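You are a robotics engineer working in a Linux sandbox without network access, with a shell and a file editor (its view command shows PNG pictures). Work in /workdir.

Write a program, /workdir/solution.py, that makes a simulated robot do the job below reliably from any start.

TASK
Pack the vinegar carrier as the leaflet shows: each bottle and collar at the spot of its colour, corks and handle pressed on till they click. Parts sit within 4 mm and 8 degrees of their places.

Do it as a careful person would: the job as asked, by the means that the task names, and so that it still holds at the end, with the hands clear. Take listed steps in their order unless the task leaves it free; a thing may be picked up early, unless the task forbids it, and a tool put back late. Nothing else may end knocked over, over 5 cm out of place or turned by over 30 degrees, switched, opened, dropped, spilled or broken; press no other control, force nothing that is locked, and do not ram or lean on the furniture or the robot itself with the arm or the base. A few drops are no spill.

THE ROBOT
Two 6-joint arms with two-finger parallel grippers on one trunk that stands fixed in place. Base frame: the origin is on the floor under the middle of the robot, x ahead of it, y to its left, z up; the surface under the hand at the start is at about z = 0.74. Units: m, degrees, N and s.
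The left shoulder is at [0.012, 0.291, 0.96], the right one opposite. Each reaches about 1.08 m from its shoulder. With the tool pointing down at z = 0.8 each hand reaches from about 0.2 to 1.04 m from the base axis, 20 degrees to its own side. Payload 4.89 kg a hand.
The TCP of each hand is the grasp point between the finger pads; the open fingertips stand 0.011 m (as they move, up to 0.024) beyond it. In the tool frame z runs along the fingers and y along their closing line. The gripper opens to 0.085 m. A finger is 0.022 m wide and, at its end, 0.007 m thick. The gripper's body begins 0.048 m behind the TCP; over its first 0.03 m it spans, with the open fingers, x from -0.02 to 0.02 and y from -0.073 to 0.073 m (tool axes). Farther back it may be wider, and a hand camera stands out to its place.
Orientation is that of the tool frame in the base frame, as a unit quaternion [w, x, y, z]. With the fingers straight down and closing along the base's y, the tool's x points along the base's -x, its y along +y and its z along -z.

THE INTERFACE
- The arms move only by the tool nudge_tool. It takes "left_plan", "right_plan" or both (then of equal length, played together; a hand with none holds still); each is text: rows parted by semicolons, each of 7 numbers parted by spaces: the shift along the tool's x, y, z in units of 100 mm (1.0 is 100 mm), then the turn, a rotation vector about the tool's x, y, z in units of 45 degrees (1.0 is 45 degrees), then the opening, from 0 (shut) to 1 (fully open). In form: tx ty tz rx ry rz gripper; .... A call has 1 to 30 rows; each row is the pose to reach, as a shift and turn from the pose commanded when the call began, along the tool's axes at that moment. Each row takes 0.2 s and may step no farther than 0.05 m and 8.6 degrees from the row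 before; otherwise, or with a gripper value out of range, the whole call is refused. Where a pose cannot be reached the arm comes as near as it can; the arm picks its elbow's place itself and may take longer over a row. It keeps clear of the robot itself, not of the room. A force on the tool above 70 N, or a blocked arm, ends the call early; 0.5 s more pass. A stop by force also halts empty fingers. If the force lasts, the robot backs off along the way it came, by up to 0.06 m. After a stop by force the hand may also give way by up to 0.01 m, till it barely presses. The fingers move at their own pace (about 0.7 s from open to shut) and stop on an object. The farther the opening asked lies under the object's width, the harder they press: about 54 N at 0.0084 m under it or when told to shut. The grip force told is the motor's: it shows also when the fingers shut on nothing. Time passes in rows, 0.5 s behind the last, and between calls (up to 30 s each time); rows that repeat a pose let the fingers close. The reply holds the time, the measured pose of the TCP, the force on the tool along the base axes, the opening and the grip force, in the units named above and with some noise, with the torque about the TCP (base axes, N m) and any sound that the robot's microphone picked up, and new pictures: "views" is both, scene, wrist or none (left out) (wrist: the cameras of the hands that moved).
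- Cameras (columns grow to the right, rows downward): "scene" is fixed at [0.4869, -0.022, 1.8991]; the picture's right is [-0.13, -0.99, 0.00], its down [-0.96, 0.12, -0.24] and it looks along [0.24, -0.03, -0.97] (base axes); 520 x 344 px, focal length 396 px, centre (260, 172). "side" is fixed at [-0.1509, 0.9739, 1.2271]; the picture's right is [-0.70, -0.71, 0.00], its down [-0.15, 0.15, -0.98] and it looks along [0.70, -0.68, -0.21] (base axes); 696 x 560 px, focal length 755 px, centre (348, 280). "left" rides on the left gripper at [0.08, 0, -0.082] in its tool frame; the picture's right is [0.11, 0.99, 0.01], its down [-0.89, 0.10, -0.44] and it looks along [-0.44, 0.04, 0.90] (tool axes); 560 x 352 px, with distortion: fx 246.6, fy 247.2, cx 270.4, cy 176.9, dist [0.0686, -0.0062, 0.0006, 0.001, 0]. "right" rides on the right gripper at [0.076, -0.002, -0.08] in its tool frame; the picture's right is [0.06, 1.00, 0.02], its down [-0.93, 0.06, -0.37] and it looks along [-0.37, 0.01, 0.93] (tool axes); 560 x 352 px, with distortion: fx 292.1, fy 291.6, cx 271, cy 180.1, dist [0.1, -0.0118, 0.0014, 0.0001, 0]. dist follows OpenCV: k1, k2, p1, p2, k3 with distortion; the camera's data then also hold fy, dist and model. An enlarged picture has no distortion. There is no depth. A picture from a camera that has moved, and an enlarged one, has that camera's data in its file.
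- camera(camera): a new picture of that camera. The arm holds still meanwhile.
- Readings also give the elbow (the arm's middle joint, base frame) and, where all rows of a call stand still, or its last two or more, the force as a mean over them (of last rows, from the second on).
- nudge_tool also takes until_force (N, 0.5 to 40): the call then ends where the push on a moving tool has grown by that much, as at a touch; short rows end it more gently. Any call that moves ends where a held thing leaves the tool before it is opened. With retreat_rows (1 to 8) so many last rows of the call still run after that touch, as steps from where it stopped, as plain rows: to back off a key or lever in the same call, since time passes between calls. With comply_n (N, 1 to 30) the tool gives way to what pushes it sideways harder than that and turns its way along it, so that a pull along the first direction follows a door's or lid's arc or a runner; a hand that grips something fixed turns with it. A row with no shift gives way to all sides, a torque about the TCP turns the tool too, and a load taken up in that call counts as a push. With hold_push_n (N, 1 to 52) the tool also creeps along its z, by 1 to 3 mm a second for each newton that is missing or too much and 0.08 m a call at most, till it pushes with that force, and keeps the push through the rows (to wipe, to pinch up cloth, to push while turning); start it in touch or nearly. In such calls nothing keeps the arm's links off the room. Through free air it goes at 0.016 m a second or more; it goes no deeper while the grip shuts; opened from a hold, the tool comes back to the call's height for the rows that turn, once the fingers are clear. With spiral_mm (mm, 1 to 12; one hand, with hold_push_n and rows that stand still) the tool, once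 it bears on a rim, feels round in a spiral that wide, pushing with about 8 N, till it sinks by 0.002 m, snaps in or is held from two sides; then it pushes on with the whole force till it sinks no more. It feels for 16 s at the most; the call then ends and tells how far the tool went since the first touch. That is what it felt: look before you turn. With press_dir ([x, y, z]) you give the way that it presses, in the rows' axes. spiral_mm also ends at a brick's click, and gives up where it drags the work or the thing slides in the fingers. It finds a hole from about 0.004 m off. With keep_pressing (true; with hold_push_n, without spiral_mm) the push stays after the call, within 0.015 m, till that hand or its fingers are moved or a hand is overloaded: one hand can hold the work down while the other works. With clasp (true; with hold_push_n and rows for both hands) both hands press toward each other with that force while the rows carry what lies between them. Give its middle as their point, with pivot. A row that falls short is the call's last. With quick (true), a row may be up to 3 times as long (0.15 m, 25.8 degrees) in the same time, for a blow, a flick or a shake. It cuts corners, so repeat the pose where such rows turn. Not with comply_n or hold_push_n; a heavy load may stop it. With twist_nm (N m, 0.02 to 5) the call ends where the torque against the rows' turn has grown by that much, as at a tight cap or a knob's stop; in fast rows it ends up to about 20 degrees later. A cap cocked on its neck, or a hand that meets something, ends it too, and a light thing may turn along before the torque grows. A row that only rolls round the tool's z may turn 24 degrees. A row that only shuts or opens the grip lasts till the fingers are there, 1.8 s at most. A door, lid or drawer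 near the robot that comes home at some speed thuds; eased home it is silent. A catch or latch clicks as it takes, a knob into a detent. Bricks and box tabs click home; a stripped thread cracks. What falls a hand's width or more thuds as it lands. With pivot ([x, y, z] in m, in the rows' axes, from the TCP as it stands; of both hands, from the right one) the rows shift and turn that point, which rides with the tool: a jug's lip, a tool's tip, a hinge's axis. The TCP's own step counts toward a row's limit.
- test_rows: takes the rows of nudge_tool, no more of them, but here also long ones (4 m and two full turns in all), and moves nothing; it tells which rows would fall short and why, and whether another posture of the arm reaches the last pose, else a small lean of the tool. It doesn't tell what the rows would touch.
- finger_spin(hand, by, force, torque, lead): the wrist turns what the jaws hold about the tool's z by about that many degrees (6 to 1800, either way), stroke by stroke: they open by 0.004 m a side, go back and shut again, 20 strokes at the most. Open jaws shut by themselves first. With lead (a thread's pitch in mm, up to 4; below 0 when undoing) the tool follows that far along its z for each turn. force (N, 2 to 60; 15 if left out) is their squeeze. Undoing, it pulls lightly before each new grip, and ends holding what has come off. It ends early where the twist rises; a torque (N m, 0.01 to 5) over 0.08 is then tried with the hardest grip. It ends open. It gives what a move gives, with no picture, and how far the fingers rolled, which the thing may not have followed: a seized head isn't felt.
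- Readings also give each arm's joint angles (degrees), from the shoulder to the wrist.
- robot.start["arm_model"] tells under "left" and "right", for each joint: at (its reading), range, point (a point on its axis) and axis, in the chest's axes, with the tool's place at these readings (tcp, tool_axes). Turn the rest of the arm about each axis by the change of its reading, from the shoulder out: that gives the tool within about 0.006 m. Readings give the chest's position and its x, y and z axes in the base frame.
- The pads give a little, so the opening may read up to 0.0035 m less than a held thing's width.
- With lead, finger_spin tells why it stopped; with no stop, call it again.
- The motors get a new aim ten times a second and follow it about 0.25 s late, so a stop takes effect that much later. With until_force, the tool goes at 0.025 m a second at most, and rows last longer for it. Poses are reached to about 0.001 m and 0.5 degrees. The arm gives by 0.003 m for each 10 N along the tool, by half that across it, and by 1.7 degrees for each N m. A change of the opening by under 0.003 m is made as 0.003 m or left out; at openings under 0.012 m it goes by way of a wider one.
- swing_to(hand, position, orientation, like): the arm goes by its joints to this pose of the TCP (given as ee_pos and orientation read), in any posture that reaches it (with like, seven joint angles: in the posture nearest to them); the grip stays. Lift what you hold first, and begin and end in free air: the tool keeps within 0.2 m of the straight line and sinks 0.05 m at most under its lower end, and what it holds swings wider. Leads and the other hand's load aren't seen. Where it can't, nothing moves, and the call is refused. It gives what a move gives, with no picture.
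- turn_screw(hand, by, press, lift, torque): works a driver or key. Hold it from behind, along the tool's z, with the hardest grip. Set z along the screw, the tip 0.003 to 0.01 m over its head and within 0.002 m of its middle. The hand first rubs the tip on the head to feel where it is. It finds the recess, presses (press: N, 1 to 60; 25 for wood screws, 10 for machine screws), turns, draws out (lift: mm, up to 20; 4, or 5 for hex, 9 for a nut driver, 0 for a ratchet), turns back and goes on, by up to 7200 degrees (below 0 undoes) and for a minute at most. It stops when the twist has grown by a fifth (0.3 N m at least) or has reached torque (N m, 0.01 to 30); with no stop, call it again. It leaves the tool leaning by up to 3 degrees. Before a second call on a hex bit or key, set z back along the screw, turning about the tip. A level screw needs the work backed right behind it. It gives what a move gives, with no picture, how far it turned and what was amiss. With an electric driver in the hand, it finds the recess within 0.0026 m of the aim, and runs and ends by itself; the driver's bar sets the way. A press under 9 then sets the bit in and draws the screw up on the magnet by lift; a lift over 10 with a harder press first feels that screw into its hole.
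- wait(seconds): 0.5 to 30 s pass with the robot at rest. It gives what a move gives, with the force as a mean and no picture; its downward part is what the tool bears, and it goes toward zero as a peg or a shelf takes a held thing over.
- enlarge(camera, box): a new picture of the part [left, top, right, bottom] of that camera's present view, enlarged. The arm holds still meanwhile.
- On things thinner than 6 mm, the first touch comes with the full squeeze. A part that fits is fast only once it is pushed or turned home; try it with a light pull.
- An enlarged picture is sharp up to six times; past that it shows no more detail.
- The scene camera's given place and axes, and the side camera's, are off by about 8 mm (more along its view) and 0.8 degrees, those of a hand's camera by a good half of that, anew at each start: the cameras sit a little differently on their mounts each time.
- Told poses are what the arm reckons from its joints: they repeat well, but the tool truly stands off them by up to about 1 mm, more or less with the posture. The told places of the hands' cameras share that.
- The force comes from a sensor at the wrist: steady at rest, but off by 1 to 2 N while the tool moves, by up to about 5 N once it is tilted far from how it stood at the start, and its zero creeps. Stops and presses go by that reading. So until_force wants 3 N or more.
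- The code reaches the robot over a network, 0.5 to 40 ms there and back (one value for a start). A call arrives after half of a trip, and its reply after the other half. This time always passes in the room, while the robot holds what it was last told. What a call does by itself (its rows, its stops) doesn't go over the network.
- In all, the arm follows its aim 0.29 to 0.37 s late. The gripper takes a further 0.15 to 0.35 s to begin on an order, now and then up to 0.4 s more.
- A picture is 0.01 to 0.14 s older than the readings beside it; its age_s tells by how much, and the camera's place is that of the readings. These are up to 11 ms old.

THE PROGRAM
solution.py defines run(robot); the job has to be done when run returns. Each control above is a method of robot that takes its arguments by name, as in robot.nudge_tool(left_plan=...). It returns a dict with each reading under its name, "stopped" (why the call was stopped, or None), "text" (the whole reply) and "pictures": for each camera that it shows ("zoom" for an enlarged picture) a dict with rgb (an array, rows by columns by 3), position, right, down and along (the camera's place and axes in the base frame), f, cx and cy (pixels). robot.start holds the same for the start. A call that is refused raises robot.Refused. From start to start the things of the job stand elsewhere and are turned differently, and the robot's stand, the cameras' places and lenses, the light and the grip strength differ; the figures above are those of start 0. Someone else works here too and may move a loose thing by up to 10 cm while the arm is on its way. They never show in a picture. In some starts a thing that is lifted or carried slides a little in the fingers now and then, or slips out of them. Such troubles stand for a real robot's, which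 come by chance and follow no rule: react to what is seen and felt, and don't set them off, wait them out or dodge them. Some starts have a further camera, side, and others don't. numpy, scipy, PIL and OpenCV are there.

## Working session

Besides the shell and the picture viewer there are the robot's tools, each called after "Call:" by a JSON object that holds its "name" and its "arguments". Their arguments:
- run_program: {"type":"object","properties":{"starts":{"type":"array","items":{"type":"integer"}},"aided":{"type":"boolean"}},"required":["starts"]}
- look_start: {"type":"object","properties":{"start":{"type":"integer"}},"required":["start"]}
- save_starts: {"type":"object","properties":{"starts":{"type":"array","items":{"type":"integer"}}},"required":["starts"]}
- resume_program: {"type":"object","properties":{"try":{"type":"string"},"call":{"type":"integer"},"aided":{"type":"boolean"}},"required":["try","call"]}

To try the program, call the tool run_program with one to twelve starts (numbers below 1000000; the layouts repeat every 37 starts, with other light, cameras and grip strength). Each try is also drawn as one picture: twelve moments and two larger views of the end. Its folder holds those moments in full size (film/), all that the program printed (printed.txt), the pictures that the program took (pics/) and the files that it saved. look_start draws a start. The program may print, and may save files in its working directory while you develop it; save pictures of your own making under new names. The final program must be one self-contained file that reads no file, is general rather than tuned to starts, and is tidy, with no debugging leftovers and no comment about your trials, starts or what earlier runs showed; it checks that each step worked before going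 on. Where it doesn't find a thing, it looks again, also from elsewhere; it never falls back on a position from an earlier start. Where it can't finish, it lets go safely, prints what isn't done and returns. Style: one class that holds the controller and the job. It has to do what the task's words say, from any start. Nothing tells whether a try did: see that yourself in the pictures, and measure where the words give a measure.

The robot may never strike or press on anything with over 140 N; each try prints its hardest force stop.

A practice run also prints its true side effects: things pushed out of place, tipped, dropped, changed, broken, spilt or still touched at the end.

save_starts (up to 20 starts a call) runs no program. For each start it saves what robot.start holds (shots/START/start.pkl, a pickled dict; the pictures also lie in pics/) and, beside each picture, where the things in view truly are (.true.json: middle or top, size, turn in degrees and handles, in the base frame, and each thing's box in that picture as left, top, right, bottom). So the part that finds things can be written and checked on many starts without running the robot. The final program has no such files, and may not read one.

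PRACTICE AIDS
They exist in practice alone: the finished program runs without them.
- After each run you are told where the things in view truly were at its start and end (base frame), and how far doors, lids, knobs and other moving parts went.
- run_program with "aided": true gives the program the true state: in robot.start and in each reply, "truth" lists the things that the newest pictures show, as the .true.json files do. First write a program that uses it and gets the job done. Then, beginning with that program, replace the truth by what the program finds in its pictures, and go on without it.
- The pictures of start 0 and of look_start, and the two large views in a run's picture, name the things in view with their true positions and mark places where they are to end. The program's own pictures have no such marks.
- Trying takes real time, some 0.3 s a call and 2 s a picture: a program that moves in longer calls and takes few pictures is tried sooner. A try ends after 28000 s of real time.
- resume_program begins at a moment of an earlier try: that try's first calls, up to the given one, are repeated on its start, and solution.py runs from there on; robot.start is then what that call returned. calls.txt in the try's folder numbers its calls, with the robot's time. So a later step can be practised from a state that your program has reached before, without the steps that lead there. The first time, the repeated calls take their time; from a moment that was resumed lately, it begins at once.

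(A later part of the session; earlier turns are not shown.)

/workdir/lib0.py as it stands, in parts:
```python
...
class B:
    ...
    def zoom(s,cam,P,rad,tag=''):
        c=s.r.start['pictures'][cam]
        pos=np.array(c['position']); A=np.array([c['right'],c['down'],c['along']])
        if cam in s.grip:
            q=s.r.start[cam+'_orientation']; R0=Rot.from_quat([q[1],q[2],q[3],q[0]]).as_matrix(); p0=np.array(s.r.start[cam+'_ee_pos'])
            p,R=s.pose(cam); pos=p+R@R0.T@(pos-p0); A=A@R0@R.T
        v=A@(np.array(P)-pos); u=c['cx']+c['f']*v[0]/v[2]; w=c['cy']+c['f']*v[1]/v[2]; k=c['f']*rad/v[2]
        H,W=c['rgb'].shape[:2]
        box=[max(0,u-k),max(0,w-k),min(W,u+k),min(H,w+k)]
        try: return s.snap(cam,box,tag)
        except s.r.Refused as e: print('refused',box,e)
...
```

Call:
{"name": "run_program", "arguments": {"starts": [0,1,3,4,6,7,10,13,14,17], "aided": true}}

```text
start 0: the program ran to its end; ended at 77 s after 57 calls; force stops 0; side effects: none; picture: runs/008_start0/film.png
truly, at the start (base frame, m): bottle carrier middle [0.762, 0.083, 0.854], turned 50.0 degrees; raspberry vinegar bottle middle [1.021, 0.445, 0.829], turned -74.0 degrees; red neck collar middle [0.805, -0.19, 0.748], turned -112.0 degrees; tarragon vinegar bottle middle [0.851, 0.377, 0.829], turned 68.0 degrees; green neck collar middle [0.853, -0.049, 0.748], turned 139.0 degrees; honey vinegar bottle middle [1.052, 0.337, 0.829], turned -119.0 degrees; yellow neck collar middle [0.695, -0.288, 0.748], turned -61.0 degrees; cork stopper middle [0.739, -0.052, 0.754], turned 53.0 degrees; cork stopper middle [0.811, -0.369, 0.754], turned 8.0 degrees; cork stopper middle [0.647, -0.024, 0.754], turned 75.0 degrees; oak handle middle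 [0.912, -0.123, 0.748], turned 78.0 degrees
truly, at the end (base frame, m): bottle carrier middle [0.762, 0.083, 0.854], turned 50.0 degrees; raspberry vinegar bottle middle [1.021, 0.445, 0.829], turned -74.0 degrees; red neck collar middle [0.805, -0.19, 0.748], turned -112.0 degrees; tarragon vinegar bottle middle [0.851, 0.377, 0.829], turned 68.0 degrees; green neck collar middle [0.853, -0.049, 0.748], turned 139.0 degrees; honey vinegar bottle middle [1.052, 0.337, 0.829], turned -119.0 degrees; yellow neck collar middle [0.695, -0.288, 0.748], turned -61.0 degrees; cork stopper middle [0.739, -0.052, 0.754], turned 53.0 degrees; cork stopper middle [0.811, -0.369, 0.754], turned 8.0 degrees; cork stopper middle [0.647, -0.024, 0.754], turned 75.0 degrees; oak handle middle [0.912, -0.123, 0.748], turned 78.0 degrees; leaflet middle [1.09, -0.282, 0.872], turned -86.0 degrees

start 1: the program ran to its end; ended at 72 s after 57 calls; force stops 0; side effects: none; picture: runs/008_start1/film.png
truly, at the start (base frame, m): bottle carrier middle [0.79, 0.048, 0.855], turned -78.0 degrees; raspberry vinegar bottle middle [0.931, 0.261, 0.831], turned 73.0 degrees; red neck collar middle [0.804, -0.129, 0.754], turned -116.0 degrees; tarragon vinegar bottle middle [0.755, 0.22, 0.831], turned -89.0 degrees; green neck collar middle [0.765, -0.436, 0.754], turned -1.0 degrees; honey vinegar bottle middle [0.888, 0.053, 0.831], turned 17.0 degrees; yellow neck collar middle [0.82, -0.192, 0.754], turned -146.0 degrees; cork stopper middle [0.985, -0.01, 0.76], turned 114.0 degrees; cork stopper middle [0.708, 0.137, 0.76], turned 177.0 degrees; cork stopper middle [0.717, -0.135, 0.76], turned -126.0 degrees; oak handle middle [0.917, -0.18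, 0.754], turned -81.0 degrees
truly, at the end (base frame, m): bottle carrier middle [0.79, 0.048, 0.855], turned -78.0 degrees; raspberry vinegar bottle middle [0.931, 0.261, 0.831], turned 73.0 degrees; red neck collar middle [0.804, -0.129, 0.754], turned -116.0 degrees; tarragon vinegar bottle middle [0.755, 0.22, 0.831], turned -89.0 degrees; green neck collar middle [0.765, -0.436, 0.754], turned -1.0 degrees; honey vinegar bottle middle [0.888, 0.053, 0.831], turned 17.0 degrees; yellow neck collar middle [0.82, -0.192, 0.754], turned -146.0 degrees; cork stopper middle [0.985, -0.01, 0.76], turned 114.0 degrees; cork stopper middle [0.708, 0.137, 0.76], turned 177.0 degrees; cork stopper middle [0.717, -0.135, 0.76], turned -126.0 degrees; oak handle middle [0.917, -0.18, 0.754], turned -81.0 degrees; leaflet middle [1.138, -0.282, 0.878], turned -88.0 degrees

start 3: the program ran to its end; ended at 74 s after 57 calls; force stops 0; side effects: none; picture: runs/008_start3/film.png
truly, at the start (base frame, m): bottle carrier middle [0.57, 0.102, 0.861], turned 22.0 degrees; raspberry vinegar bottle middle [0.617, 0.21, 0.835], turned 108.0 degrees; red neck collar middle [0.721, -0.181, 0.753], turned 23.0 degrees; tarragon vinegar bottle middle [0.692, 0.456, 0.835], turned -41.0 degrees; green neck collar middle [0.728, -0.106, 0.753], turned 10.0 degrees; honey vinegar bottle middle [0.774, 0.161, 0.835], turned -32.0 degrees; yellow neck collar middle [0.616, -0.34, 0.753], turned -177.0 degrees; cork stopper middle [0.672, -0.094, 0.759], turned -129.0 degrees; cork stopper middle [0.522, -0.218, 0.759], turned -178.0 degrees; cork stopper middle [0.677, -0.022, 0.759], turned 160.0 degrees; oak handle middle [0.817, -0.123, 0.753], turned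 -107.0 degrees
truly, at the end (base frame, m): bottle carrier middle [0.57, 0.102, 0.861], turned 22.0 degrees; raspberry vinegar bottle middle [0.617, 0.21, 0.835], turned 108.0 degrees; red neck collar middle [0.721, -0.181, 0.753], turned 23.0 degrees; tarragon vinegar bottle middle [0.692, 0.456, 0.835], turned -41.0 degrees; green neck collar middle [0.728, -0.106, 0.753], turned 10.0 degrees; honey vinegar bottle middle [0.774, 0.161, 0.835], turned -32.0 degrees; yellow neck collar middle [0.616, -0.34, 0.753], turned -177.0 degrees; cork stopper middle [0.672, -0.094, 0.759], turned -129.0 degrees; cork stopper middle [0.522, -0.218, 0.759], turned -178.0 degrees; cork stopper middle [0.677, -0.022, 0.759], turned 160.0 degrees; oak handle middle [0.817, -0.123, 0.753], turned -107.0 degrees; leaflet middle [1.01, -0.14, 0.874], turned -88.0 degrees

start 4: the program ran to its end; ended at 71 s after 57 calls; force stops 0; side effects: none; picture: runs/008_start4/film.png
truly, at the start (base frame, m): bottle carrier middle [0.696, 0.085, 0.851], turned -74.0 degrees; raspberry vinegar bottle middle [0.804, 0.423, 0.827], turned 34.0 degrees; red neck collar middle [0.691, -0.23, 0.751], turned 141.0 degrees; tarragon vinegar bottle middle [0.784, 0.283, 0.827], turned -24.0 degrees; green neck collar middle [0.851, 0.045, 0.751], turned -60.0 degrees; honey vinegar bottle middle [0.631, 0.436, 0.827], turned 46.0 degrees; yellow neck collar middle [0.807, -0.278, 0.751], turned -145.0 degrees; cork stopper middle [0.783, -0.176, 0.757], turned 78.0 degrees; cork stopper middle [0.924, 0.171, 0.757], turned -24.0 degrees; cork stopper middle [0.613, 0.061, 0.757], turned 139.0 degrees; oak handle middle [0.885, -0.119, 0.751], turned -78.0 degrees
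truly, at the end (base frame, m): bottle carrier middle [0.696, 0.085, 0.851], turned -74.0 degrees; raspberry vinegar bottle middle [0.804, 0.423, 0.827], turned 34.0 degrees; red neck collar middle [0.691, -0.23, 0.751], turned 141.0 degrees; tarragon vinegar bottle middle [0.784, 0.283, 0.827], turned -24.0 degrees; green neck collar middle [0.851, 0.045, 0.751], turned -60.0 degrees; honey vinegar bottle middle [0.631, 0.436, 0.827], turned 46.0 degrees; yellow neck collar middle [0.807, -0.278, 0.751], turned -145.0 degrees; cork stopper middle [0.783, -0.176, 0.757], turned 78.0 degrees; cork stopper middle [0.924, 0.171, 0.757], turned -24.0 degrees; cork stopper middle [0.613, 0.061, 0.757], turned 139.0 degrees; oak handle middle [0.885, -0.119, 0.751], turned -78.0 degrees; leaflet middle [1.049, -0.126, 0.87], turned -96.0 degrees

start 6: the program ran to its end; ended at 75 s after 57 calls; force stops 0; side effects: none; picture: runs/008_start6/film.png
truly, at the start (base frame, m): bottle carrier middle [0.693, 0.07, 0.85], turned -88.0 degrees; raspberry vinegar bottle middle [0.777, 0.372, 0.824], turned -45.0 degrees; red neck collar middle [0.554, -0.078, 0.742], turned 128.0 degrees; tarragon vinegar bottle middle [0.724, 0.279, 0.824], turned -119.0 degrees; green neck collar middle [0.837, -0.18, 0.742], turned -94.0 degrees; honey vinegar bottle middle [0.537, 0.276, 0.824], turned 148.0 degrees; yellow neck collar middle [0.779, -0.117, 0.742], turned 177.0 degrees; cork stopper middle [0.596, 0.094, 0.749], turned 178.0 degrees; cork stopper middle [0.772, -0.187, 0.749], turned -2.0 degrees; cork stopper middle [0.644, -0.32, 0.749], turned -113.0 degrees; oak handle middle [0.812, 0.101, 0.742], turned 89.0 degrees
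truly, at the end (base frame, m): bottle carrier middle [0.693, 0.07, 0.85], turned -88.0 degrees; raspberry vinegar bottle middle [0.777, 0.372, 0.824], turned -45.0 degrees; red neck collar middle [0.554, -0.078, 0.742], turned 128.0 degrees; tarragon vinegar bottle middle [0.724, 0.279, 0.824], turned -119.0 degrees; green neck collar middle [0.837, -0.18, 0.742], turned -94.0 degrees; honey vinegar bottle middle [0.537, 0.276, 0.824], turned 148.0 degrees; yellow neck collar middle [0.779, -0.117, 0.742], turned 177.0 degrees; cork stopper middle [0.596, 0.094, 0.749], turned 178.0 degrees; cork stopper middle [0.772, -0.187, 0.749], turned -2.0 degrees; cork stopper middle [0.644, -0.32, 0.749], turned -113.0 degrees; oak handle middle [0.812, 0.101, 0.742], turned 89.0 degrees; leaflet middle [1.014, -0.203, 0.868], turned -91.0 degrees

start 7: the program ran to its end; ended at 77 s after 57 calls; force stops 0; side effects: none; picture: runs/008_start7/film.png
truly, at the start (base frame, m): bottle carrier middle [0.769, 0.103, 0.854], turned 79.0 degrees; raspberry vinegar bottle middle [0.871, 0.168, 0.828], turned -94.0 degrees; red neck collar middle [0.775, -0.176, 0.745], turned -134.0 degrees; tarragon vinegar bottle middle [0.584, 0.178, 0.828], turned 22.0 degrees; green neck collar middle [0.791, -0.325, 0.745], turned -54.0 degrees; honey vinegar bottle middle [0.664, 0.28, 0.828], turned -116.0 degrees; yellow neck collar middle [0.804, -0.064, 0.745], turned 62.0 degrees; cork stopper middle [0.676, -0.34, 0.752], turned -129.0 degrees; cork stopper middle [0.696, -0.269, 0.752], turned -11.0 degrees; cork stopper middle [0.662, -0.036, 0.752], turned -171.0 degrees; oak handle middle [0.854, -0.211, 0.745], turned -75.0 degrees
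truly, at the end (base frame, m): bottle carrier middle [0.769, 0.103, 0.854], turned 79.0 degrees; raspberry vinegar bottle middle [0.871, 0.168, 0.828], turned -94.0 degrees; red neck collar middle [0.775, -0.176, 0.745], turned -134.0 degrees; tarragon vinegar bottle middle [0.584, 0.178, 0.828], turned 22.0 degrees; green neck collar middle [0.791, -0.325, 0.745], turned -54.0 degrees; honey vinegar bottle middle [0.664, 0.28, 0.828], turned -116.0 degrees; yellow neck collar middle [0.804, -0.064, 0.745], turned 62.0 degrees; cork stopper middle [0.676, -0.34, 0.752], turned -129.0 degrees; cork stopper middle [0.696, -0.269, 0.752], turned -11.0 degrees; cork stopper middle [0.662, -0.036, 0.752], turned -171.0 degrees; oak handle middle [0.854, -0.211, 0.745], turned -75.0 degrees; leaflet middle [1.016, -0.17, 0.862], turned -93.0 degrees

start 10: the program ran to its end; ended at 67 s after 57 calls; force stops 0; side effects: none; picture: runs/008_start10/film.png
truly, at the start (base frame, m): bottle carrier middle [0.84, 0.03, 0.838], turned -40.0 degrees; raspberry vinegar bottle middle [0.952, 0.281, 0.814], turned 157.0 degrees; red neck collar middle [0.903, -0.095, 0.739], turned -110.0 degrees; tarragon vinegar bottle middle [0.899, 0.393, 0.814], turned 84.0 degrees; green neck collar middle [0.865, -0.253, 0.739], turned 69.0 degrees; honey vinegar bottle middle [0.744, 0.255, 0.814], turned -7.0 degrees; yellow neck collar middle [0.742, -0.176, 0.739], turned -107.0 degrees; cork stopper middle [0.928, -0.178, 0.745], turned 78.0 degrees; cork stopper middle [0.856, -0.155, 0.745], turned -34.0 degrees; cork stopper middle [0.934, -0.253, 0.745], turned 180.0 degrees; oak handle middle [0.986, -0.134, 0.739], turned -95.0 degrees
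truly, at the end (base frame, m): bottle carrier middle [0.84, 0.03, 0.838], turned -40.0 degrees; raspberry vinegar bottle middle [0.952, 0.281, 0.814], turned 157.0 degrees; red neck collar middle [0.903, -0.095, 0.739], turned -110.0 degrees; tarragon vinegar bottle middle [0.899, 0.393, 0.814], turned 84.0 degrees; green neck collar middle [0.865, -0.253, 0.739], turned 69.0 degrees; honey vinegar bottle middle [0.744, 0.255, 0.814], turned -7.0 degrees; yellow neck collar middle [0.742, -0.176, 0.739], turned -107.0 degrees; cork stopper middle [0.928, -0.178, 0.745], turned 78.0 degrees; cork stopper middle [0.856, -0.155, 0.745], turned -34.0 degrees; cork stopper middle [0.934, -0.253, 0.745], turned 180.0 degrees; oak handle middle [0.986, -0.134, 0.739], turned -95.0 degrees; leaflet middle [1.181, -0.241, 0.867], turned -91.0 degrees

start 13: the program ran to its end; ended at 79 s after 57 calls; force stops 0; side effects: none; picture: runs/008_start13/film.png
truly, at the start (base frame, m): bottle carrier middle [0.736, 0.012, 0.846], turned -101.0 degrees; raspberry vinegar bottle middle [0.653, 0.11, 0.821], turned 19.0 degrees; red neck collar middle [0.599, -0.378, 0.74], turned 151.0 degrees; tarragon vinegar bottle middle [0.862, 0.322, 0.821], turned -57.0 degrees; green neck collar middle [0.734, -0.157, 0.74], turned 132.0 degrees; honey vinegar bottle middle [0.892, 0.107, 0.821], turned -7.0 degrees; yellow neck collar middle [0.744, -0.222, 0.74], turned -27.0 degrees; cork stopper middle [0.826, 0.197, 0.746], turned 68.0 degrees; cork stopper middle [0.87, -0.026, 0.746], turned -58.0 degrees; cork stopper middle [0.604, -0.068, 0.746], turned -119.0 degrees; oak handle middle [0.863, -0.186, 0.74], turned -88.0 degrees; leaflet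 middle [1.013, -0.375, 0.872], turned -99.0 degrees
truly, at the end (base frame, m): bottle carrier middle [0.736, 0.012, 0.846], turned -101.0 degrees; raspberry vinegar bottle middle [0.653, 0.11, 0.821], turned 19.0 degrees; red neck collar middle [0.599, -0.378, 0.74], turned 151.0 degrees; tarragon vinegar bottle middle [0.862, 0.322, 0.821], turned -57.0 degrees; green neck collar middle [0.734, -0.157, 0.74], turned 132.0 degrees; honey vinegar bottle middle [0.892, 0.107, 0.821], turned -7.0 degrees; yellow neck collar middle [0.744, -0.222, 0.74], turned -27.0 degrees; cork stopper middle [0.826, 0.197, 0.746], turned 68.0 degrees; cork stopper middle [0.87, -0.026, 0.746], turned -58.0 degrees; cork stopper middle [0.604, -0.068, 0.746], turned -119.0 degrees; oak handle middle [0.863, -0.186, 0.74], turned -88.0 degrees; leaflet middle [1.013, -0.375, 0.872], turned -99.0 degrees

start 14: the program ran to its end; ended at 71 s after 57 calls; force stops 0; side effects: none; picture: runs/008_start14/film.png
truly, at the start (base frame, m): bottle carrier middle [0.803, 0.068, 0.84], turned -95.0 degrees; raspberry vinegar bottle middle [0.846, 0.333, 0.816], turned -57.0 degrees; red neck collar middle [0.788, -0.075, 0.741], turned -98.0 degrees; tarragon vinegar bottle middle [0.844, 0.466, 0.816], turned -108.0 degrees; green neck collar middle [0.805, -0.298, 0.741], turned -58.0 degrees; honey vinegar bottle middle [0.693, 0.385, 0.816], turned -136.0 degrees; yellow neck collar middle [0.815, -0.25, 0.741], turned 51.0 degrees; cork stopper middle [0.7, -0.049, 0.746], turned 159.0 degrees; cork stopper middle [0.739, -0.244, 0.746], turned 109.0 degrees; cork stopper middle [0.922, -0.335, 0.746], turned -47.0 degrees; oak handle middle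 [0.921, -0.063, 0.741], turned -97.0 degrees
truly, at the end (base frame, m): bottle carrier middle [0.803, 0.068, 0.84], turned -95.0 degrees; raspberry vinegar bottle middle [0.846, 0.333, 0.816], turned -57.0 degrees; red neck collar middle [0.788, -0.075, 0.741], turned -98.0 degrees; tarragon vinegar bottle middle [0.844, 0.466, 0.816], turned -108.0 degrees; green neck collar middle [0.805, -0.298, 0.741], turned -58.0 degrees; honey vinegar bottle middle [0.693, 0.385, 0.816], turned -136.0 degrees; yellow neck collar middle [0.815, -0.25, 0.741], turned 51.0 degrees; cork stopper middle [0.7, -0.049, 0.746], turned 159.0 degrees; cork stopper middle [0.739, -0.244, 0.746], turned 109.0 degrees; cork stopper middle [0.922, -0.335, 0.746], turned -47.0 degrees; oak handle middle [0.921, -0.063, 0.741], turned -97.0 degrees; leaflet middle [1.07, -0.099, 0.863], turned -91.0 degrees

start 17: the program ran to its end; ended at 76 s after 57 calls; force stops 0; side effects: none; picture: runs/008_start17/film.png
truly, at the start (base frame, m): bottle carrier middle [0.62, 0.042, 0.851], turned 14.0 degrees; raspberry vinegar bottle middle [0.766, 0.263, 0.826], turned 179.0 degrees; red neck collar middle [0.67, -0.313, 0.748], turned 57.0 degrees; tarragon vinegar bottle middle [0.718, 0.425, 0.826], turned -30.0 degrees; green neck collar middle [0.819, -0.149, 0.748], turned -103.0 degrees; honey vinegar bottle middle [0.638, 0.232, 0.826], turned 75.0 degrees; yellow neck collar middle [0.779, -0.205, 0.748], turned -44.0 degrees; cork stopper middle [0.781, 0.026, 0.754], turned 154.0 degrees; cork stopper middle [0.744, -0.374, 0.754], turned 41.0 degrees; cork stopper middle [0.521, -0.137, 0.754], turned 29.0 degrees; oak handle middle [0.893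, -0.06, 0.748], turned 79.0 degrees
truly, at the end (base frame, m): bottle carrier middle [0.62, 0.042, 0.851], turned 14.0 degrees; raspberry vinegar bottle middle [0.766, 0.263, 0.826], turned 179.0 degrees; red neck collar middle [0.67, -0.313, 0.748], turned 57.0 degrees; tarragon vinegar bottle middle [0.718, 0.425, 0.826], turned -30.0 degrees; green neck collar middle [0.819, -0.149, 0.748], turned -103.0 degrees; honey vinegar bottle middle [0.638, 0.232, 0.826], turned 75.0 degrees; yellow neck collar middle [0.779, -0.205, 0.748], turned -44.0 degrees; cork stopper middle [0.781, 0.026, 0.754], turned 154.0 degrees; cork stopper middle [0.744, -0.374, 0.754], turned 41.0 degrees; cork stopper middle [0.521, -0.137, 0.754], turned 29.0 degrees; oak handle middle [0.893, -0.06, 0.748], turned 79.0 degrees; leaflet middle [1.107, -0.278, 0.867], turned -78.0 degrees
```

```bash
cd /workdir; ls runs
```

```text
002_start0
003_start8
004_start16
005_start16
006_start16
007_start16
008_start0
008_start1
008_start10
008_start13
008_start14
008_start17
008_start3
008_start4
008_start6
008_start7
```

```bash
cd /workdir; mkdir -p src; cat > data.py <<'E'
import pickle,glob,cv2,numpy as np
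STARTS=[0,1,3,4,6,7,10,13,14,17]
def load(s):
    d=pickle.load(open(f'runs/008_start{s}/log.pkl','rb'))
    for e in d['log']: e['pic']['rgb']=cv2.imdecode(e['pic']['rgb'],1)
    d['get']=lambda n:[t for t in d['truth'] if n in t['name']]
    c=d['get']('carrier')[0]; d['z0']=c['foot_top_z'][0]
    d['s']=(c['size'][2]+c['size'][0]+d['get']('handle')[0]['size'][0]+d['get']('rasp')[0]['size'][2])/(.221+.205+.217+.172)
    return d
def sheet(ims,cols,w,out):
    ims=[cv2.resize(im,(w,int(im.shape[0]*w/im.shape[1])),interpolation=cv2.INTER_AREA) for im in ims]
    rows=[]
    for i in range(0,len(ims),cols):
        g=ims[i:i+cols]; h=max(a.shape[0] for a in g); r=np.zeros((h,w*cols,3),np.uint8)
        for k,a in enumerate(g): r[:a.shape[0],k*w:(k+1)*w]=a if a.ndim==3 else a[...,None]
        rows.append(r)
    cv2.imwrite(out,np.vstack(rows)[...,::-1])
E
python3 - <<'E'
from data import *
ims=[]
for s in (6,10,17):
    d=load(s); L=d['log']
    for i in (0,4,5,10,11,15,18,20,25,27,29,32): ims.append(cv2.resize(L[i]['pic']['rgb'],(560,352)))
sheet(ims,6,320,'v/a.png')
E
```

```text
(no output)
```

View /workdir/v/a.png

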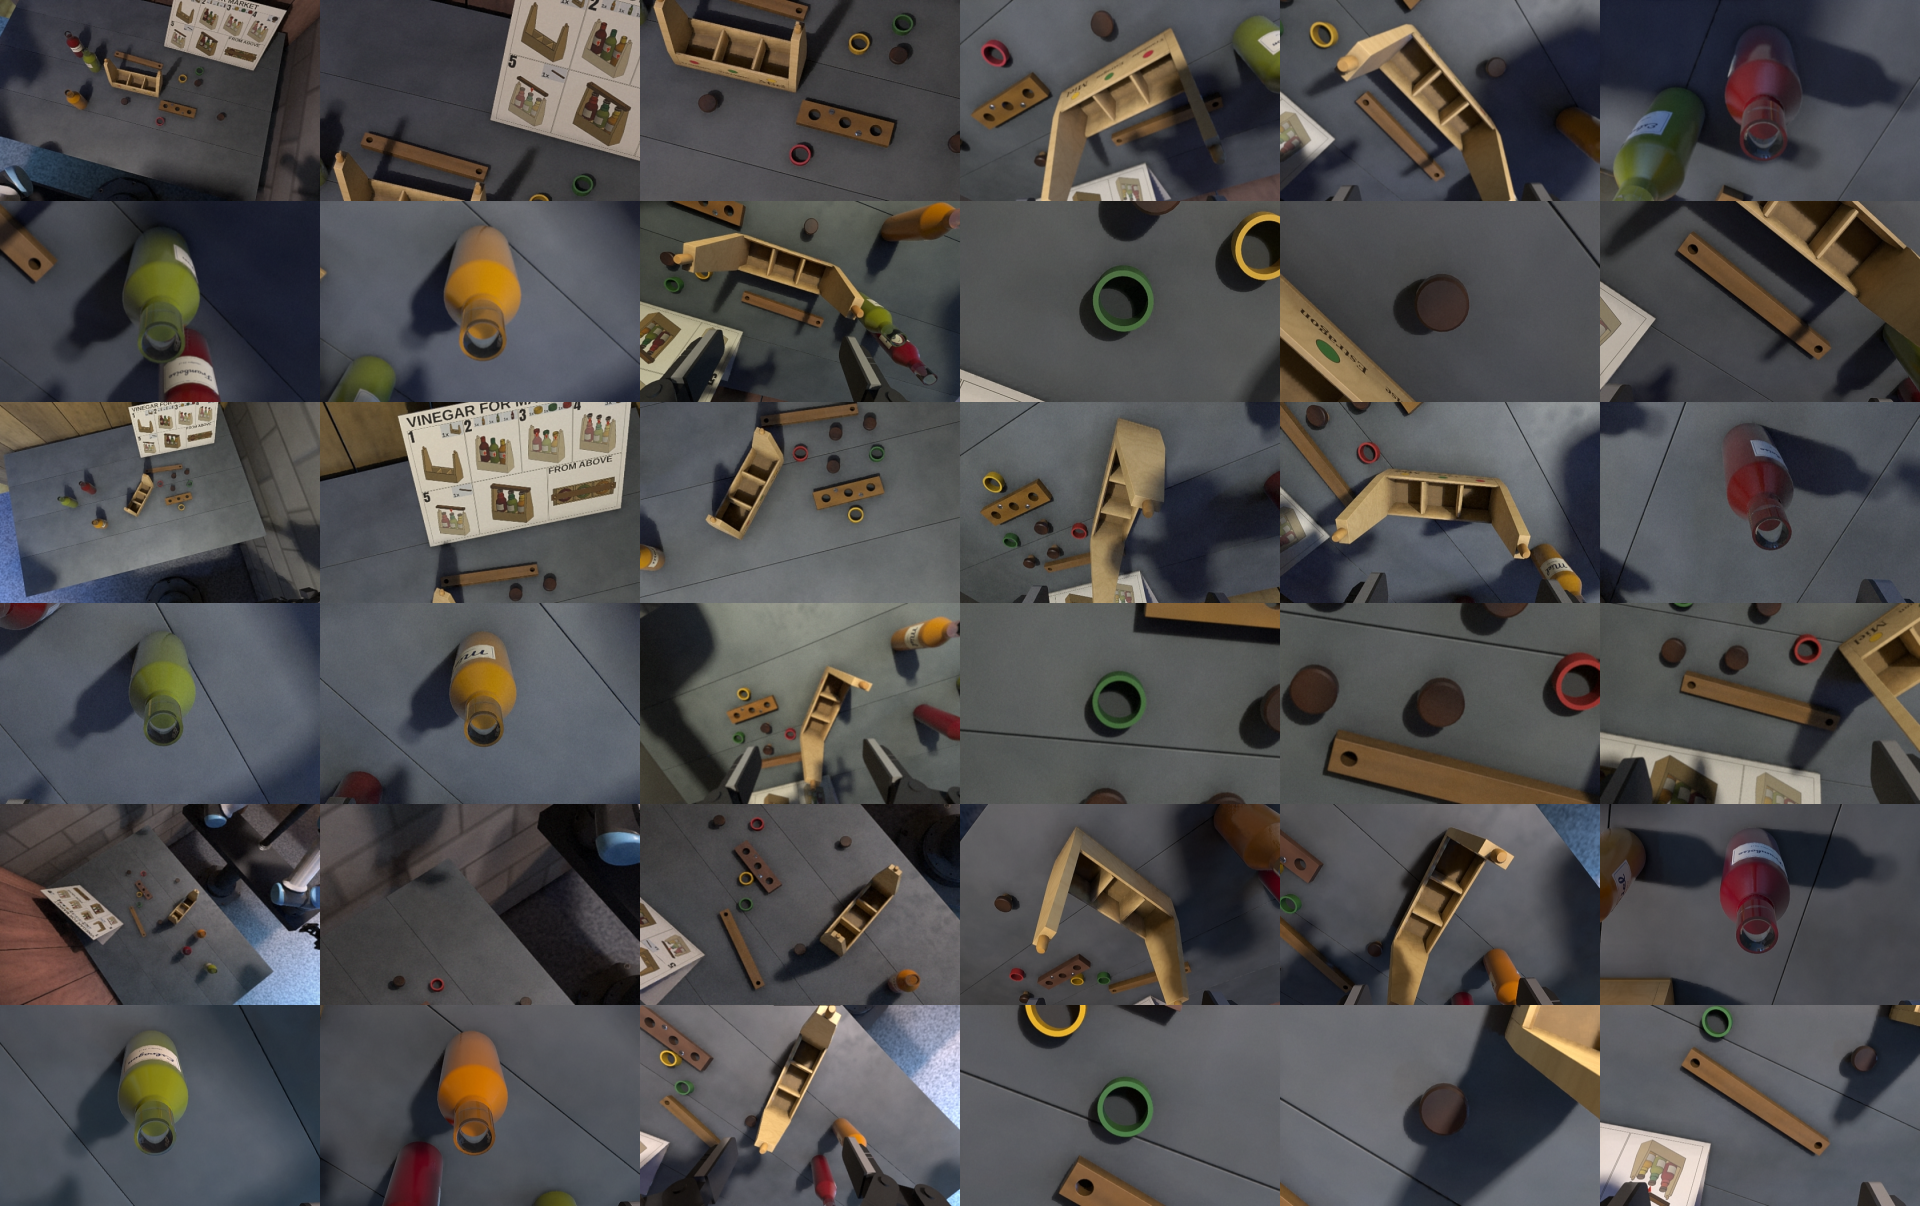

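```bash
cd /workdir; cat > src/a_shapes.py <<'E'
"""Packs the vinegar carrier: bottles, collars, corks, handle.

Things are found by fitting their outlines to the edges in the pictures: first in the
scene camera, then from close by in the hand cameras, whose mounts are measured on the
carrier. Lengths are in metres and angles in degrees; a pose is a 4 x 4 matrix.
"""
from types import SimpleNamespace

import cv2
import numpy as np
from scipy.spatial import ConvexHull
from scipy.spatial.transform import Rotation

MM = 0.001
HANDS = ("left", "right")
COLOURS = ("red", "green", "yellow")

# Proportions of the kit; its common scale is measured at each start.
FLOOR, WALL, POST_TOP, PEG_TOP = 8 * MM, 60 * MM, 205 * MM, 221 * MM
CELL_PITCH, POST_AT = 62 * MM, 96.5 * MM
BOTTLE_RADIUS, BOTTLE_HEIGHT, NECK_FOOT, COLLAR_SEAT = 26 * MM, 172 * MM, 136 * MM, 134 * MM
COLLAR_HEIGHT, CORK_STEM, CORK_HEIGHT, HANDLE_HEIGHT = 16 * MM, 16 * MM, 28 * MM, 16 * MM


# ---------------------------------------------------------------- poses

def pose_of(place=(0, 0, 0), turn=(0, 0, 0)):
    """Pose from a position and a rotation vector."""
    pose = np.eye(4)
    pose[:3, :3] = cv2.Rodrigues(np.radians(np.asarray(turn, float)))[0]
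    pose[:3, 3] = place
    return pose


def inverse(pose):
    return np.linalg.inv(pose)


def apply(pose, points):
    return np.asarray(points) @ pose[:3, :3].T + pose[:3, 3]


def shifted(pose, shift):
    return pose_of(shift) @ pose


def at_height(pose, z):
    return shifted(pose, (0, 0, z - pose[2, 3]))


def turn_of(pose):
    return Rotation.from_matrix(pose[:3, :3]).as_rotvec(degrees=True)


def bearing(vector):
    return float(np.degrees(np.arctan2(vector[1], vector[0])))


def toward(angle):
    return np.array([np.cos(np.radians(angle)), np.sin(np.radians(angle)), 0.0])


def wrapped(angle, period=360):
    return (angle + period / 2) % period - period / 2


def tilt_of(pose):
    return float(np.degrees(np.arccos(np.clip(pose[2, 2], -1, 1))))


def length(vectors):
    return np.linalg.norm(vectors, axis=-1)


def unit(vectors):
    return vectors / (length(vectors)[..., None] + 1e-12)


def grid(xs, ys):
    return np.array([(x, y, 0.0) for x in xs for y in ys])


def disc(radius, step):
    """Level offsets on a grid within a radius, nearest first."""
    ticks = np.arange(-(radius // step), radius // step + 1) * step
    offsets = grid(ticks, ticks)
    offsets = offsets[length(offsets) <= radius + 1e-9]
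    return offsets[np.argsort(length(offsets), kind="stable")]


# ---------------------------------------------------------------- shapes (built in mm)

def solid(corners):
    """Convex body, as its corners and its bounding planes."""
    corners = np.asarray(corners, float) * MM
    planes = np.unique(ConvexHull(corners).equations.round(7), axis=0)
    return SimpleNamespace(corners=corners, planes=planes)


def block(xs, ys, zs):
    return solid([(x, y, z) for x in xs for y in ys for z in zs])


def ring(radius, z, x=0.0, count=36):
    """Points and tangents of a level circle."""
    angles = np.arange(count) * 2 * np.pi / count
    cos, sin = np.cos(angles), np.sin(angles)
    return np.c_[x + radius * cos, radius * sin, z + 0 * cos, -sin, cos, 0 * cos]


def polyline(*corners, step=5.0):
    """Points and tangents along straight edges."""
    parts = []
    for a, b in zip(np.array(corners[:-1], float), np.array(corners[1:], float)):
        count = max(3, int(length(b - a) / step))
        along = (np.arange(count)[:, None] + 1) / (count + 1)
        parts.append(np.c_[a + along * (b - a), np.tile(unit(b - a), (count, 1))])
    return np.vstack(parts)


def turned(*profile, x=0.0):
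    """Convex body of revolution from (radius, z) pairs."""
    return solid(np.vstack([ring(radius, z, x, 20)[:, :3] for radius, z in profile]))


def shape(solids, edges, skin, flanks=()):
    """Bodies, sharp edges, points that bear the thing's colour, and conical faces
    (x, lower radius, lower z, upper radius, upper z, samples) whose outline depends on the eye."""
    corners = np.vstack([body.corners for body in solids])
    return SimpleNamespace(solids=solids, edges=np.vstack(edges) * [MM, MM, MM, 1, 1, 1],
                           skin=np.vstack(skin)[:, :3] * MM, flanks=flanks, corners=corners,
                           middle=(corners.min(0) + corners.max(0)) / 2)


def carrier_shape(L=102.5, li=90.5, W=33.5, wi=28.5, H=60, hd=55, tw=15, top=205, d0=28.5, d1=33.5, hk=60, pr=5, pt=3.3, pz=217):
    solids, edges, skin, flanks = [block((-L, L), (-W, W), (0, 8))], [], [], []
    for side in (-1, 1):
        inner, outer, peg = side * li, side * L, side * 96.5
        gable = [(-W, 0), (-W, hk), (-tw, top), (tw, top), (W, hk), (W, 0)]
        solids += [solid([(x, y, z) for x in (inner, outer) for y, z in gable]),
                   block((-li, li), (side * wi, side * W), (0, H)),
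                   block((side * d0, side * d1), (-wi, wi), (0, hd)),
                   turned((pr, top), (pr, pz), (pt, 221), x=peg)]
        edges += [polyline(*[(outer, y, z) for y, z in gable + gable[:1]]),
                  polyline(*[(inner, y, z) for y, z in gable[1:-1]]),
                  polyline((-L, side * W, 0), (L, side * W, 0), step=8),
                  ring(pt, 221, peg, 10)]
        edges += [polyline((inner, y, top), (outer, y, top)) for y in (-tw, tw)]
        edges += [polyline((-li, side * y, H), (li, side * y, H)) for y in (wi, W)]
        edges += [polyline((side * x, -wi, hd), (side * x, wi, hd)) for x in (d0, d1)]
        skin += [polyline((-li, side * 31, H), (li, side * 31, H), step=25),
                 polyline((peg, 0, 40), (peg, 0, top), step=25)]
        flanks.append((peg, pr, top, pr, pz, 3))
    return shape(solids, edges, skin, flanks)


def bottle_shape(R=26, zs=112, zn=136, rn=12.5, ri=9.8):
    return shape([turned((R, 0), (R, zs), (rn, zn)), turned((rn, zn), (rn, 172))],
                 [ring(rn, 172), ring(ri, 172), ring(R, zs), ring(R, 2, count=16)],
                 [ring(21, 121, count=16)],
                 [(0, R, 10, R, zs, 12), (0, R, zs, rn, zn, 4), (0, rn, zn, rn, 172, 8)])


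def collar_shape(ro=16.5, ri=13.5):
    return shape([turned((ro, 0), (ro, 16))], [ring(ro, 16), ring(ri, 16), ring(ro, 0, count=24)],
                 [ring(15, 16, count=16)], [(0, ro, 0, ro, 16, 3)])


def cork_shape(r=15, rt=13.5, zc=26, zh=16, rs=9):
    return shape([turned((r, zh), (r, zc), (rt, 28)), turned((rs, 0), (rs, zh))],
                 [ring(r, zc), ring(r, zh), ring(rt, 28, count=18), ring(rs, 0, count=18)],
                 [ring(10, 28, count=10), ring(4, 28, count=4)],
                 [(0, r, zh, r, zc, 3), (0, rs, 0, rs, zh, 3)])


def bar_shape(half_length, half_width, height, holes, hole_radius):
    corners = [(-half_length, -half_width), (half_length, -half_width),
               (half_length, half_width), (-half_length, half_width)]
    edges = [ring(hole_radius, height, x, 20) for x in holes]
    for index, (a, b) in enumerate(zip(corners, corners[1:] + corners[:1])):
        edges += [polyline((*a, height), (*b, height), step=2.5 if index % 2 else 6),
                  polyline((*a, 0), (*b, 0), step=10)]
    skin = [polyline((-half_length, y, height), (half_length, y, height), step=18)
            for y in (-0.6 * half_width, 0.6 * half_width)]
    return shape([block((-half_length, half_length), (-half_width, half_width), (0, height))], edges, skin)


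SHAPES = {"carrier": carrier_shape(), "bottle": bottle_shape(), "collar": collar_shape(),
          "cork": cork_shape(), "handle": bar_shape(108.5, 12, 16, (-96.5, 96.5), 5.5),
          "rack": bar_shape(70, 20, 20, (-46, 0, 46), 9.5)}


def placed(bodies, pose, scale=1.0):
    """The bodies of a shape in the base frame."""
    result = []
    for body in bodies:
        normals = body.planes[:, :3] @ pose[:3, :3].T
        result.append(SimpleNamespace(corners=apply(pose, body.corners * scale),
                                      planes=np.c_[normals, body.planes[:, 3] * scale - normals @ pose[:3, 3]]))
    return result


def hidden(points, eye, bodies):
    """Which points have one of the bodies between them and the eye."""
    result = np.zeros(len(points), bool)
    for body in bodies:
        outside = points @ body.planes[:, :3].T + body.planes[:, 3] + 0.15 * MM
        rate = (eye - points) @ body.planes[:, :3].T + 1e-12
        crossing = -outside / rate
        enters = np.where(rate < 0, crossing, 0).max(1).clip(min=0)
        leaves = np.where(rate > 0, crossing, 1).min(1).clip(max=1)
        result |= enters < leaves
    return result


def outline(model, eye):
    """Points and tangents of the edges that show from the eye, all in the shape's frame."""
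    parts = [model.edges]
    for *cone, count in model.flanks:
        x, r0, z0, r1, z1 = np.array(cone) * MM
        off = eye[:2] - (x, 0)
        cosine = (r0 + (r1 - r0) * (eye[2] - z0) / (z1 - z0)) / (length(off) + 1e-9)
        if abs(cosine) < 0.9:
            for side in (-1, 1):
                out = toward(bearing(off) + side * np.degrees(np.arccos(cosine)))
                a, b = out * r0 + (x, 0, z0), out * r1 + (x, 0, z1)
                along = (np.arange(count)[:, None] + 0.5) / count
                parts.append(np.c_[a + along * (b - a), np.tile(unit(b - a), (count, 1))])
    edges = np.vstack(parts)
    edges = edges[length(np.cross(edges[:, 3:], unit(eye - edges[:, :3]))) > 0.15]
    return edges[~hidden(edges[:, :3], eye, model.solids)]
E
cat > src/b_vision.py <<'E'


# ---------------------------------------------------------------- pictures

def camera_pose(picture):
    pose = pose_of(picture["position"])
    axes = np.array([picture["right"], picture["down"], picture["along"]], float).T
    pose[:3, :3] = Rotation.from_matrix(axes).as_matrix()
    return pose


def make_view(picture, mount, blinds=()):
    """A picture made ready for measuring. Its layers are the logarithms of brightness and of
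    two colour contrasts. `mount` corrects the camera's told pose; `blinds` block the sight."""
    rgb, f, centre = np.asarray(picture["rgb"]), picture["f"], np.array([picture["cx"], picture["cy"]])
    if picture.get("dist") is not None:
        lens = np.array([[f, 0, centre[0]], [0, picture["fy"], centre[1]], [0, 0, 1]])
        ideal = np.array([[f, 0, centre[0]], [0, f, centre[1]], [0, 0, 1]])
        maps = cv2.initUndistortRectifyMap(lens, np.array(picture["dist"], float), None, ideal,
                                           rgb.shape[1::-1], cv2.CV_32FC1)
        rgb = cv2.remap(rgb, *maps, cv2.INTER_LINEAR, borderMode=cv2.BORDER_REPLICATE)
    red, green, blue = cv2.split(np.log(cv2.GaussianBlur(rgb.astype(np.float32), (0, 0), 0.9) + 10))
    layers = cv2.merge([(red + green + blue) / 3, 2 * (red - green), 0.75 * (red + green) - 1.5 * blue])
    told = camera_pose(picture)
    return SimpleNamespace(rgb=rgb, layers=layers, f=f, centre=centre, size=np.array(rgb.shape[1::-1]),
                           told=told, pose=told @ mount, blinds=list(blinds), cache={})


def project(view, points, pose=None):
    pose = view.pose if pose is None else pose
    local = (points - pose[:3, 3]) @ pose[:3, :3]
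    return view.centre + view.f * local[..., :2] / local[..., 2:].clip(min=0.01)


def rays(view, pixels):
    flat = (np.asarray(pixels, float) - view.centre) / view.f
    return np.concatenate([flat, np.ones_like(flat[..., :1])], -1) @ view.pose[:3, :3].T


def on_level(view, pixels, z):
    """Where the pixels' rays meet a level plane."""
    along = rays(view, pixels)
    return view.pose[:3, 3] + along * (z - view.pose[2, 3]) / along[..., 2:].clip(max=-0.05)


def pixels_per_metre(view, points):
    return view.f / ((points - view.pose[:3, 3]) @ view.pose[:3, 2]).clip(min=0.01)


def in_frame(view, pixels, margin=3):
    return ((pixels >= margin) & (pixels < view.size - margin)).all(-1)


def sample(image, pixels):
    """Interpolated values at a two-dimensional array of pixels."""
    pixels = pixels.astype(np.float32)
    return np.concatenate([cv2.remap(image, pixels[start:start + 30000], None, cv2.INTER_LINEAR,
                                     borderMode=cv2.BORDER_REPLICATE)
                           for start in range(0, len(pixels), 30000)])


def without_border(image):
    image[[0, -1]] = 0
    image[:, [0, -1]] = 0
    return image


def edge_noise(view):
    """Size of the layers' slope where there is no edge."""
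    if "noise" not in view.cache:
        slope = (view.layers[::3, 2:] - view.layers[::3, :-2]) / 2
        view.cache["noise"] = float(np.median(length(slope))) + 0.001
    return view.cache["noise"]


def edge_field(view, blur):
    """Edge directions as double-angle vectors, about 1 long on any clear edge, spread over `blur` pixels."""
    blur = max(0.5, round(2 * blur) / 2)
    if blur not in view.cache:
        gx, gy = (cv2.Sobel(view.layers, cv2.CV_32F, *order, scale=1 / 8) for order in ((1, 0), (0, 1)))
        xx, yy, xy = (gx * gx).sum(2), (gy * gy).sum(2), (gx * gy).sum(2)
        tensor = cv2.GaussianBlur(cv2.merge([xx - yy, 2 * xy, xx + yy]), (0, 0), blur)
        floor = (3.5 * edge_noise(view)) ** 2
        field = cv2.GaussianBlur(tensor[..., :2] / (tensor[..., 2:] + floor), (0, 0), blur / 2)
        view.cache[blur] = without_border(field)
    return view.cache[blur]


def visible_edges(view, model, pose, scale, bodies=()):
    """Outline points (shape's frame, unscaled) that the view shows, with pixels and unit normals."""
    eye = view.pose[:3, 3]
    edges = outline(model, apply(inverse(pose), eye) / scale)
    points = apply(pose, edges[:, :3] * scale)
    pixels = project(view, points)
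    along = unit(project(view, points + 0.1 * MM * edges[:, 3:] @ pose[:3, :3].T) - pixels)
    shown = in_frame(view, pixels) & ~hidden(points, eye, [*view.blinds, *bodies])
    return SimpleNamespace(points=edges[shown, :3], pixels=pixels[shown], share=shown.mean(),
                           normals=along[shown][:, ::-1] * (1, -1),
                           density=pixels_per_metre(view, points[shown]))


def match_edges(view, edges, reach):
    """Looks across each outline point, within `reach` metres, for the picture's edge.
    Adds where it is (`found`), how far off in pixels (`off`) and how clear, 0 to 1."""
    span = np.maximum(reach * edges.density, 2.0)[:, None]
    steps = np.linspace(-1, 1, 2 * int(min(span.max(), 30) * 1.5) + 3)
    across = edges.normals[:, None]
    line = edges.pixels[:, None] + (steps * span)[..., None] * across

    def slope(direction):
        return length(sample(view.layers, line + direction) - sample(view.layers, line - direction)) / 2

    strength, sideways = slope(across), slope(across[..., ::-1] * (1, -1))
    before, here, after = strength[:, :-2], strength[:, 1:-1], strength[:, 2:]
    clear = (here - 1.5 * sideways[:, 1:-1]).clip(min=0) * (here >= before) * (here > after)
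    rows, best = np.arange(len(line)), (np.sqrt(clear) * (1 - 0.7 * steps[1:-1] ** 2)).argmax(1)
    a, b, c = before[rows, best], here[rows, best], after[rows, best]
    between = (0.5 * (a - c) / np.minimum(a - 2 * b + c, -1e-9)).clip(-0.5, 0.5)
    edges.off = (steps[best + 1] + between * (steps[1] - steps[0])) * span[:, 0]
    edges.found = edges.pixels + edges.off[:, None] * edges.normals
    edges.clear = (clear[rows, best] / (2 * edge_noise(view)) - 0.25).clip(0, 1)
    return edges


def fit(views, model, pose, scale, slack, bodies=(), reaches=(3, 2, 1.2, 0.8, 0.6), mount_slack=None):
    """Draws a shape's outline onto the edges in the views.

    `slack` tells how far the guess may be off: shift along x, y, z (mm), turn about them, and
    size (percent); 0 holds a value fixed. With `mount_slack` (mm, degrees) the camera's mount
    is fitted too, and the views' poses are corrected. `support` in the result is the share of
    the visible outline that lies on an edge."""
    slack = np.r_[slack, np.repeat(mount_slack or (0, 0), 3)].astype(float)
    free, values = np.flatnonzero(slack), np.zeros(13)
    pivot = apply(pose, model.middle * scale)
    cameras = [view.pose for view in views]

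    def state(v):
        return (pose_of(pivot + v[:3] * MM, v[3:6]) @ shifted(pose, -pivot), scale * (1 + v[6] / 100),
                pose_of(v[7:10] * MM, v[10:]))

    def matches(reach):
        where, size, mount = state(values)
        result = []
        for view, camera in zip(views, cameras):
            view.pose = camera @ mount
            edges = visible_edges(view, model, where, size, bodies)
            if len(edges.points) >= 8:
                edges.tolerance = np.maximum(0.3 * reach * MM * edges.density, 0.5)
                result.append((view, camera, match_edges(view, edges, reach * MM)))
        return result

    def misses(v, pairs):
        where, size, mount = state(v)
        return np.concatenate([((project(view, apply(where, e.points * size), camera @ mount) - e.found)
                                * e.normals).sum(1) / e.tolerance for view, camera, e in pairs])

    for reach in reaches:
        pairs = matches(reach)
        if not pairs or not len(free):
            break
        clear = np.concatenate([edges.clear for _, _, edges in pairs])
        miss = misses(values, pairs)
        slopes = np.stack([(misses(values + 0.01 * np.eye(13)[k], pairs) - miss) / 0.01 for k in free], 1)
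        step = np.zeros(len(free))
        for _ in range(5):
            weighted = slopes.T * clear / (1 + (miss + slopes @ step) ** 2)
            step = -np.linalg.solve(weighted @ slopes + np.diag(slack[free] ** -2),
                                    weighted @ miss + values[free] * slack[free] ** -2)
        values[free] += step
    shown = [edges for _, _, edges in matches(0.8)]
    hits = [e.clear * (np.abs(e.off) < np.maximum(0.6 * MM * e.density, 1.0)) for e in shown]
    where, size, mount = state(values)
    return SimpleNamespace(pose=where, scale=size, mount=mount, shown=shown,
                           support=float(np.concatenate(hits).mean()) if hits else 0.0,
                           share=max([edges.share for edges in shown], default=0.0))


def edge_scores(view, model, pose, scale, offsets, step, bodies=()):
    """How well the outline lies along edges when the thing is shifted by each offset."""
    edges = visible_edges(view, model, pose, scale, bodies)
    if edges.share < 0.2:
        return np.zeros(len(offsets))
    thin = slice(None, None, 1 + len(edges.points) // 160)
    points, (nx, ny) = apply(pose, edges.points[thin] * scale), edges.normals[thin].T
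    field = edge_field(view, 0.4 * step * np.median(edges.density))
    found = sample(field, project(view, points + offsets[:, None]))
    return (found * np.c_[nx * nx - ny * ny, 2 * nx * ny]).sum(2).mean(1)


def search(view, model, pose, scale, radius, step, turns=(0,), bodies=()):
    """The pose near a guess, shifted level and turned about the vertical, that suits the edges best."""
    offsets = disc(radius, step)
    best = (-np.inf, pose)
    for turn in turns:
        start = pose_of(pose[:3, 3], (0, 0, turn)) @ shifted(pose, -pose[:3, 3])
        scores = edge_scores(view, model, start, scale, offsets, step, bodies)
        if scores.max() > best[0]:
            best = (scores.max(), shifted(start, offsets[scores.argmax()]))
    return best[1]
E
cat > dbg.py <<'E'
import cv2,numpy as np
def draw(view,shown_list,gain=1.3):
    im=(view.rgb.astype(float)*gain).clip(0,255).astype(np.uint8).copy()
    for e in shown_list:
        ok=e.clear*(np.abs(e.off)<np.maximum(0.0006*e.density,1))>0.5
        for p,o in zip(e.pixels,ok): cv2.circle(im,(int(round(p[0]*16)),int(round(p[1]*16))),20,(0,255,255) if o else (255,0,255),-1,cv2.LINE_AA,4)
    return im
E
cat > t1.py <<'E'
exec(open('src/a_shapes.py').read()+open('src/b_vision.py').read())
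from data import *; from dbg import *; import time
np.set_printoptions(precision=2,suppress=True,linewidth=200)
def tpose(t,z0): return pose_of([*t['centre'][:2],z0],(0,0,t['yaw']))
def calib(d,h,model):
    V=[make_view(e['pic'],np.eye(4)) for e in d['log'] if e['tag']=='carrier' and e['cam']==h]
    P=tpose(d['get']('carrier')[0],d['z0'])
    r=fit(V,model,P,d['s'],(10,10,10,0,0,5,3),reaches=(10,8,6,4,3,2,1.5,1.2,1,1,0.8),mount_slack=(5,0.6))
    return V,r,P
if __name__=='__main__':
  ims=[]
  for s in STARTS:
    d=load(s)
    for h in HANDS:
        t=time.time(); V,r,P=calib(d,h,SHAPES['carrier'])
        print(s,h,'sup %.2f'%r.support,(r.pose-P)[:3,3]*1000,'yaw %.2f'%turn_of(inverse(P)@r.pose)[2],'sc %.4f'%(r.scale/d['s']),r.mount[:3,3]*1000,turn_of(r.mount),'%.1fs'%(time.time()-t))
        if s==6 : ims+=[draw(v,[e]) for v,e in zip(V,r.shown)][:2]
  sheet(ims,2,800,'v/a.png')
E
python3 t1.py
```

```text
0 left sup 0.62 [0.72 0.44 4.96] yaw 0.63 sc 0.9691 [-1.61 -3.94 12.97] [-0.52  0.22 -0.27] 0.2s
0 right sup 0.64 [0.3  1.58 3.31] yaw 0.90 sc 1.0261 [ 2.87 -3.44 -7.29] [-0.52  0.08 -0.84] 0.2s
1 left sup 0.71 [-0.18 -0.67  4.04] yaw -1.92 sc 0.9649 [ 1.94 -2.37  7.07] [-0.13 -1.38  1.72] 0.2s
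1 right sup 0.73 [-0.42  0.08  3.51] yaw 0.27 sc 0.9971 [-1.95 -1.67  2.72] [-0.47  0.59 -0.25] 0.2s
3 left sup 0.58 [ 0.23 -0.01  3.33] yaw 1.48 sc 0.9748 [-7.07 -7.61  7.66] [-0.54  1.23 -1.33] 0.2s
3 right sup 0.68 [-0.05 -0.15  0.75] yaw -0.21 sc 1.0551 [  2.01  -3.29 -17.96] [-0.24  0.13  0.68] 0.2s
4 left sup 0.67 [0.59 0.41 5.53] yaw -2.18 sc 0.9733 [11.29 -0.51 10.1 ] [-0.99 -1.35  1.64] 0.2s
4 right sup 0.62 [-0.37 -0.97  8.41] yaw 0.11 sc 0.9372 [ 0.7  -2.69 33.08] [-0.23  0.25  0.14] 0.2s
6 left sup 0.64 [ 0.01 -0.3   3.1 ] yaw -1.94 sc 0.9770 [ 7.36 -4.72 12.11] [-0.65 -1.76  1.03] 0.2s
6 right sup 0.68 [0.37 0.32 3.04] yaw 1.01 sc 0.9913 [-8.37 -0.44  8.03] [-0.01  1.28 -0.74] 0.2s
7 left sup 0.62 [-0.73  1.38  1.97] yaw 1.06 sc 0.9649 [ 1.27 -3.13  7.11] [ 0.32  0.85 -0.84] 0.2s
7 right sup 0.58 [-0.18  0.21 -2.54] yaw 0.63 sc 1.0337 [-3.2   1.75 -7.75] [-0.45  0.26  0.41] 0.2s
10 left sup 0.71 [-1.67 -0.45 11.67] yaw 0.28 sc 0.9766 [ 0.73  2.28 -3.56] [-0.31 -0.36  0.07] 0.2s
10 right sup 0.71 [-4.01 -2.74 20.3 ] yaw 0.10 sc 0.9241 [0.26 2.53 8.36] [-0.62 -0.03  0.53] 0.2s
13 left sup 0.60 [ 0.44 -0.75  5.41] yaw -1.14 sc 0.9391 [ 3.76 -0.85 15.98] [-0.36 -0.2   0.49] 0.2s
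13 right sup 0.63 [0.33 0.15 2.8 ] yaw 0.69 sc 0.9970 [-3.68  0.69  4.39] [-0.12  0.81 -0.66] 0.2s
14 left sup 0.68 [0.2  0.56 5.34] yaw -0.13 sc 0.9467 [ 4.4  -5.7  17.82] [-0.15  0.32 -0.09] 0.2s
14 right sup 0.63 [ 0.68  1.77 -3.19] yaw 0.28 sc 1.0277 [-3.15 -3.9  -6.62] [0.03 0.54 0.36] 0.2s
17 left sup 0.68 [ 1.53 -0.2   1.29] yaw 1.14 sc 0.9981 [-0.78  0.35 -4.82] [-0.31  1.13 -0.82] 0.2s
17 right sup 0.68 [0.14 0.67 1.6 ] yaw -0.68 sc 1.0305 [  0.91   1.97 -22.14] [-0.28 -0.09  0.26] 0.2s
```

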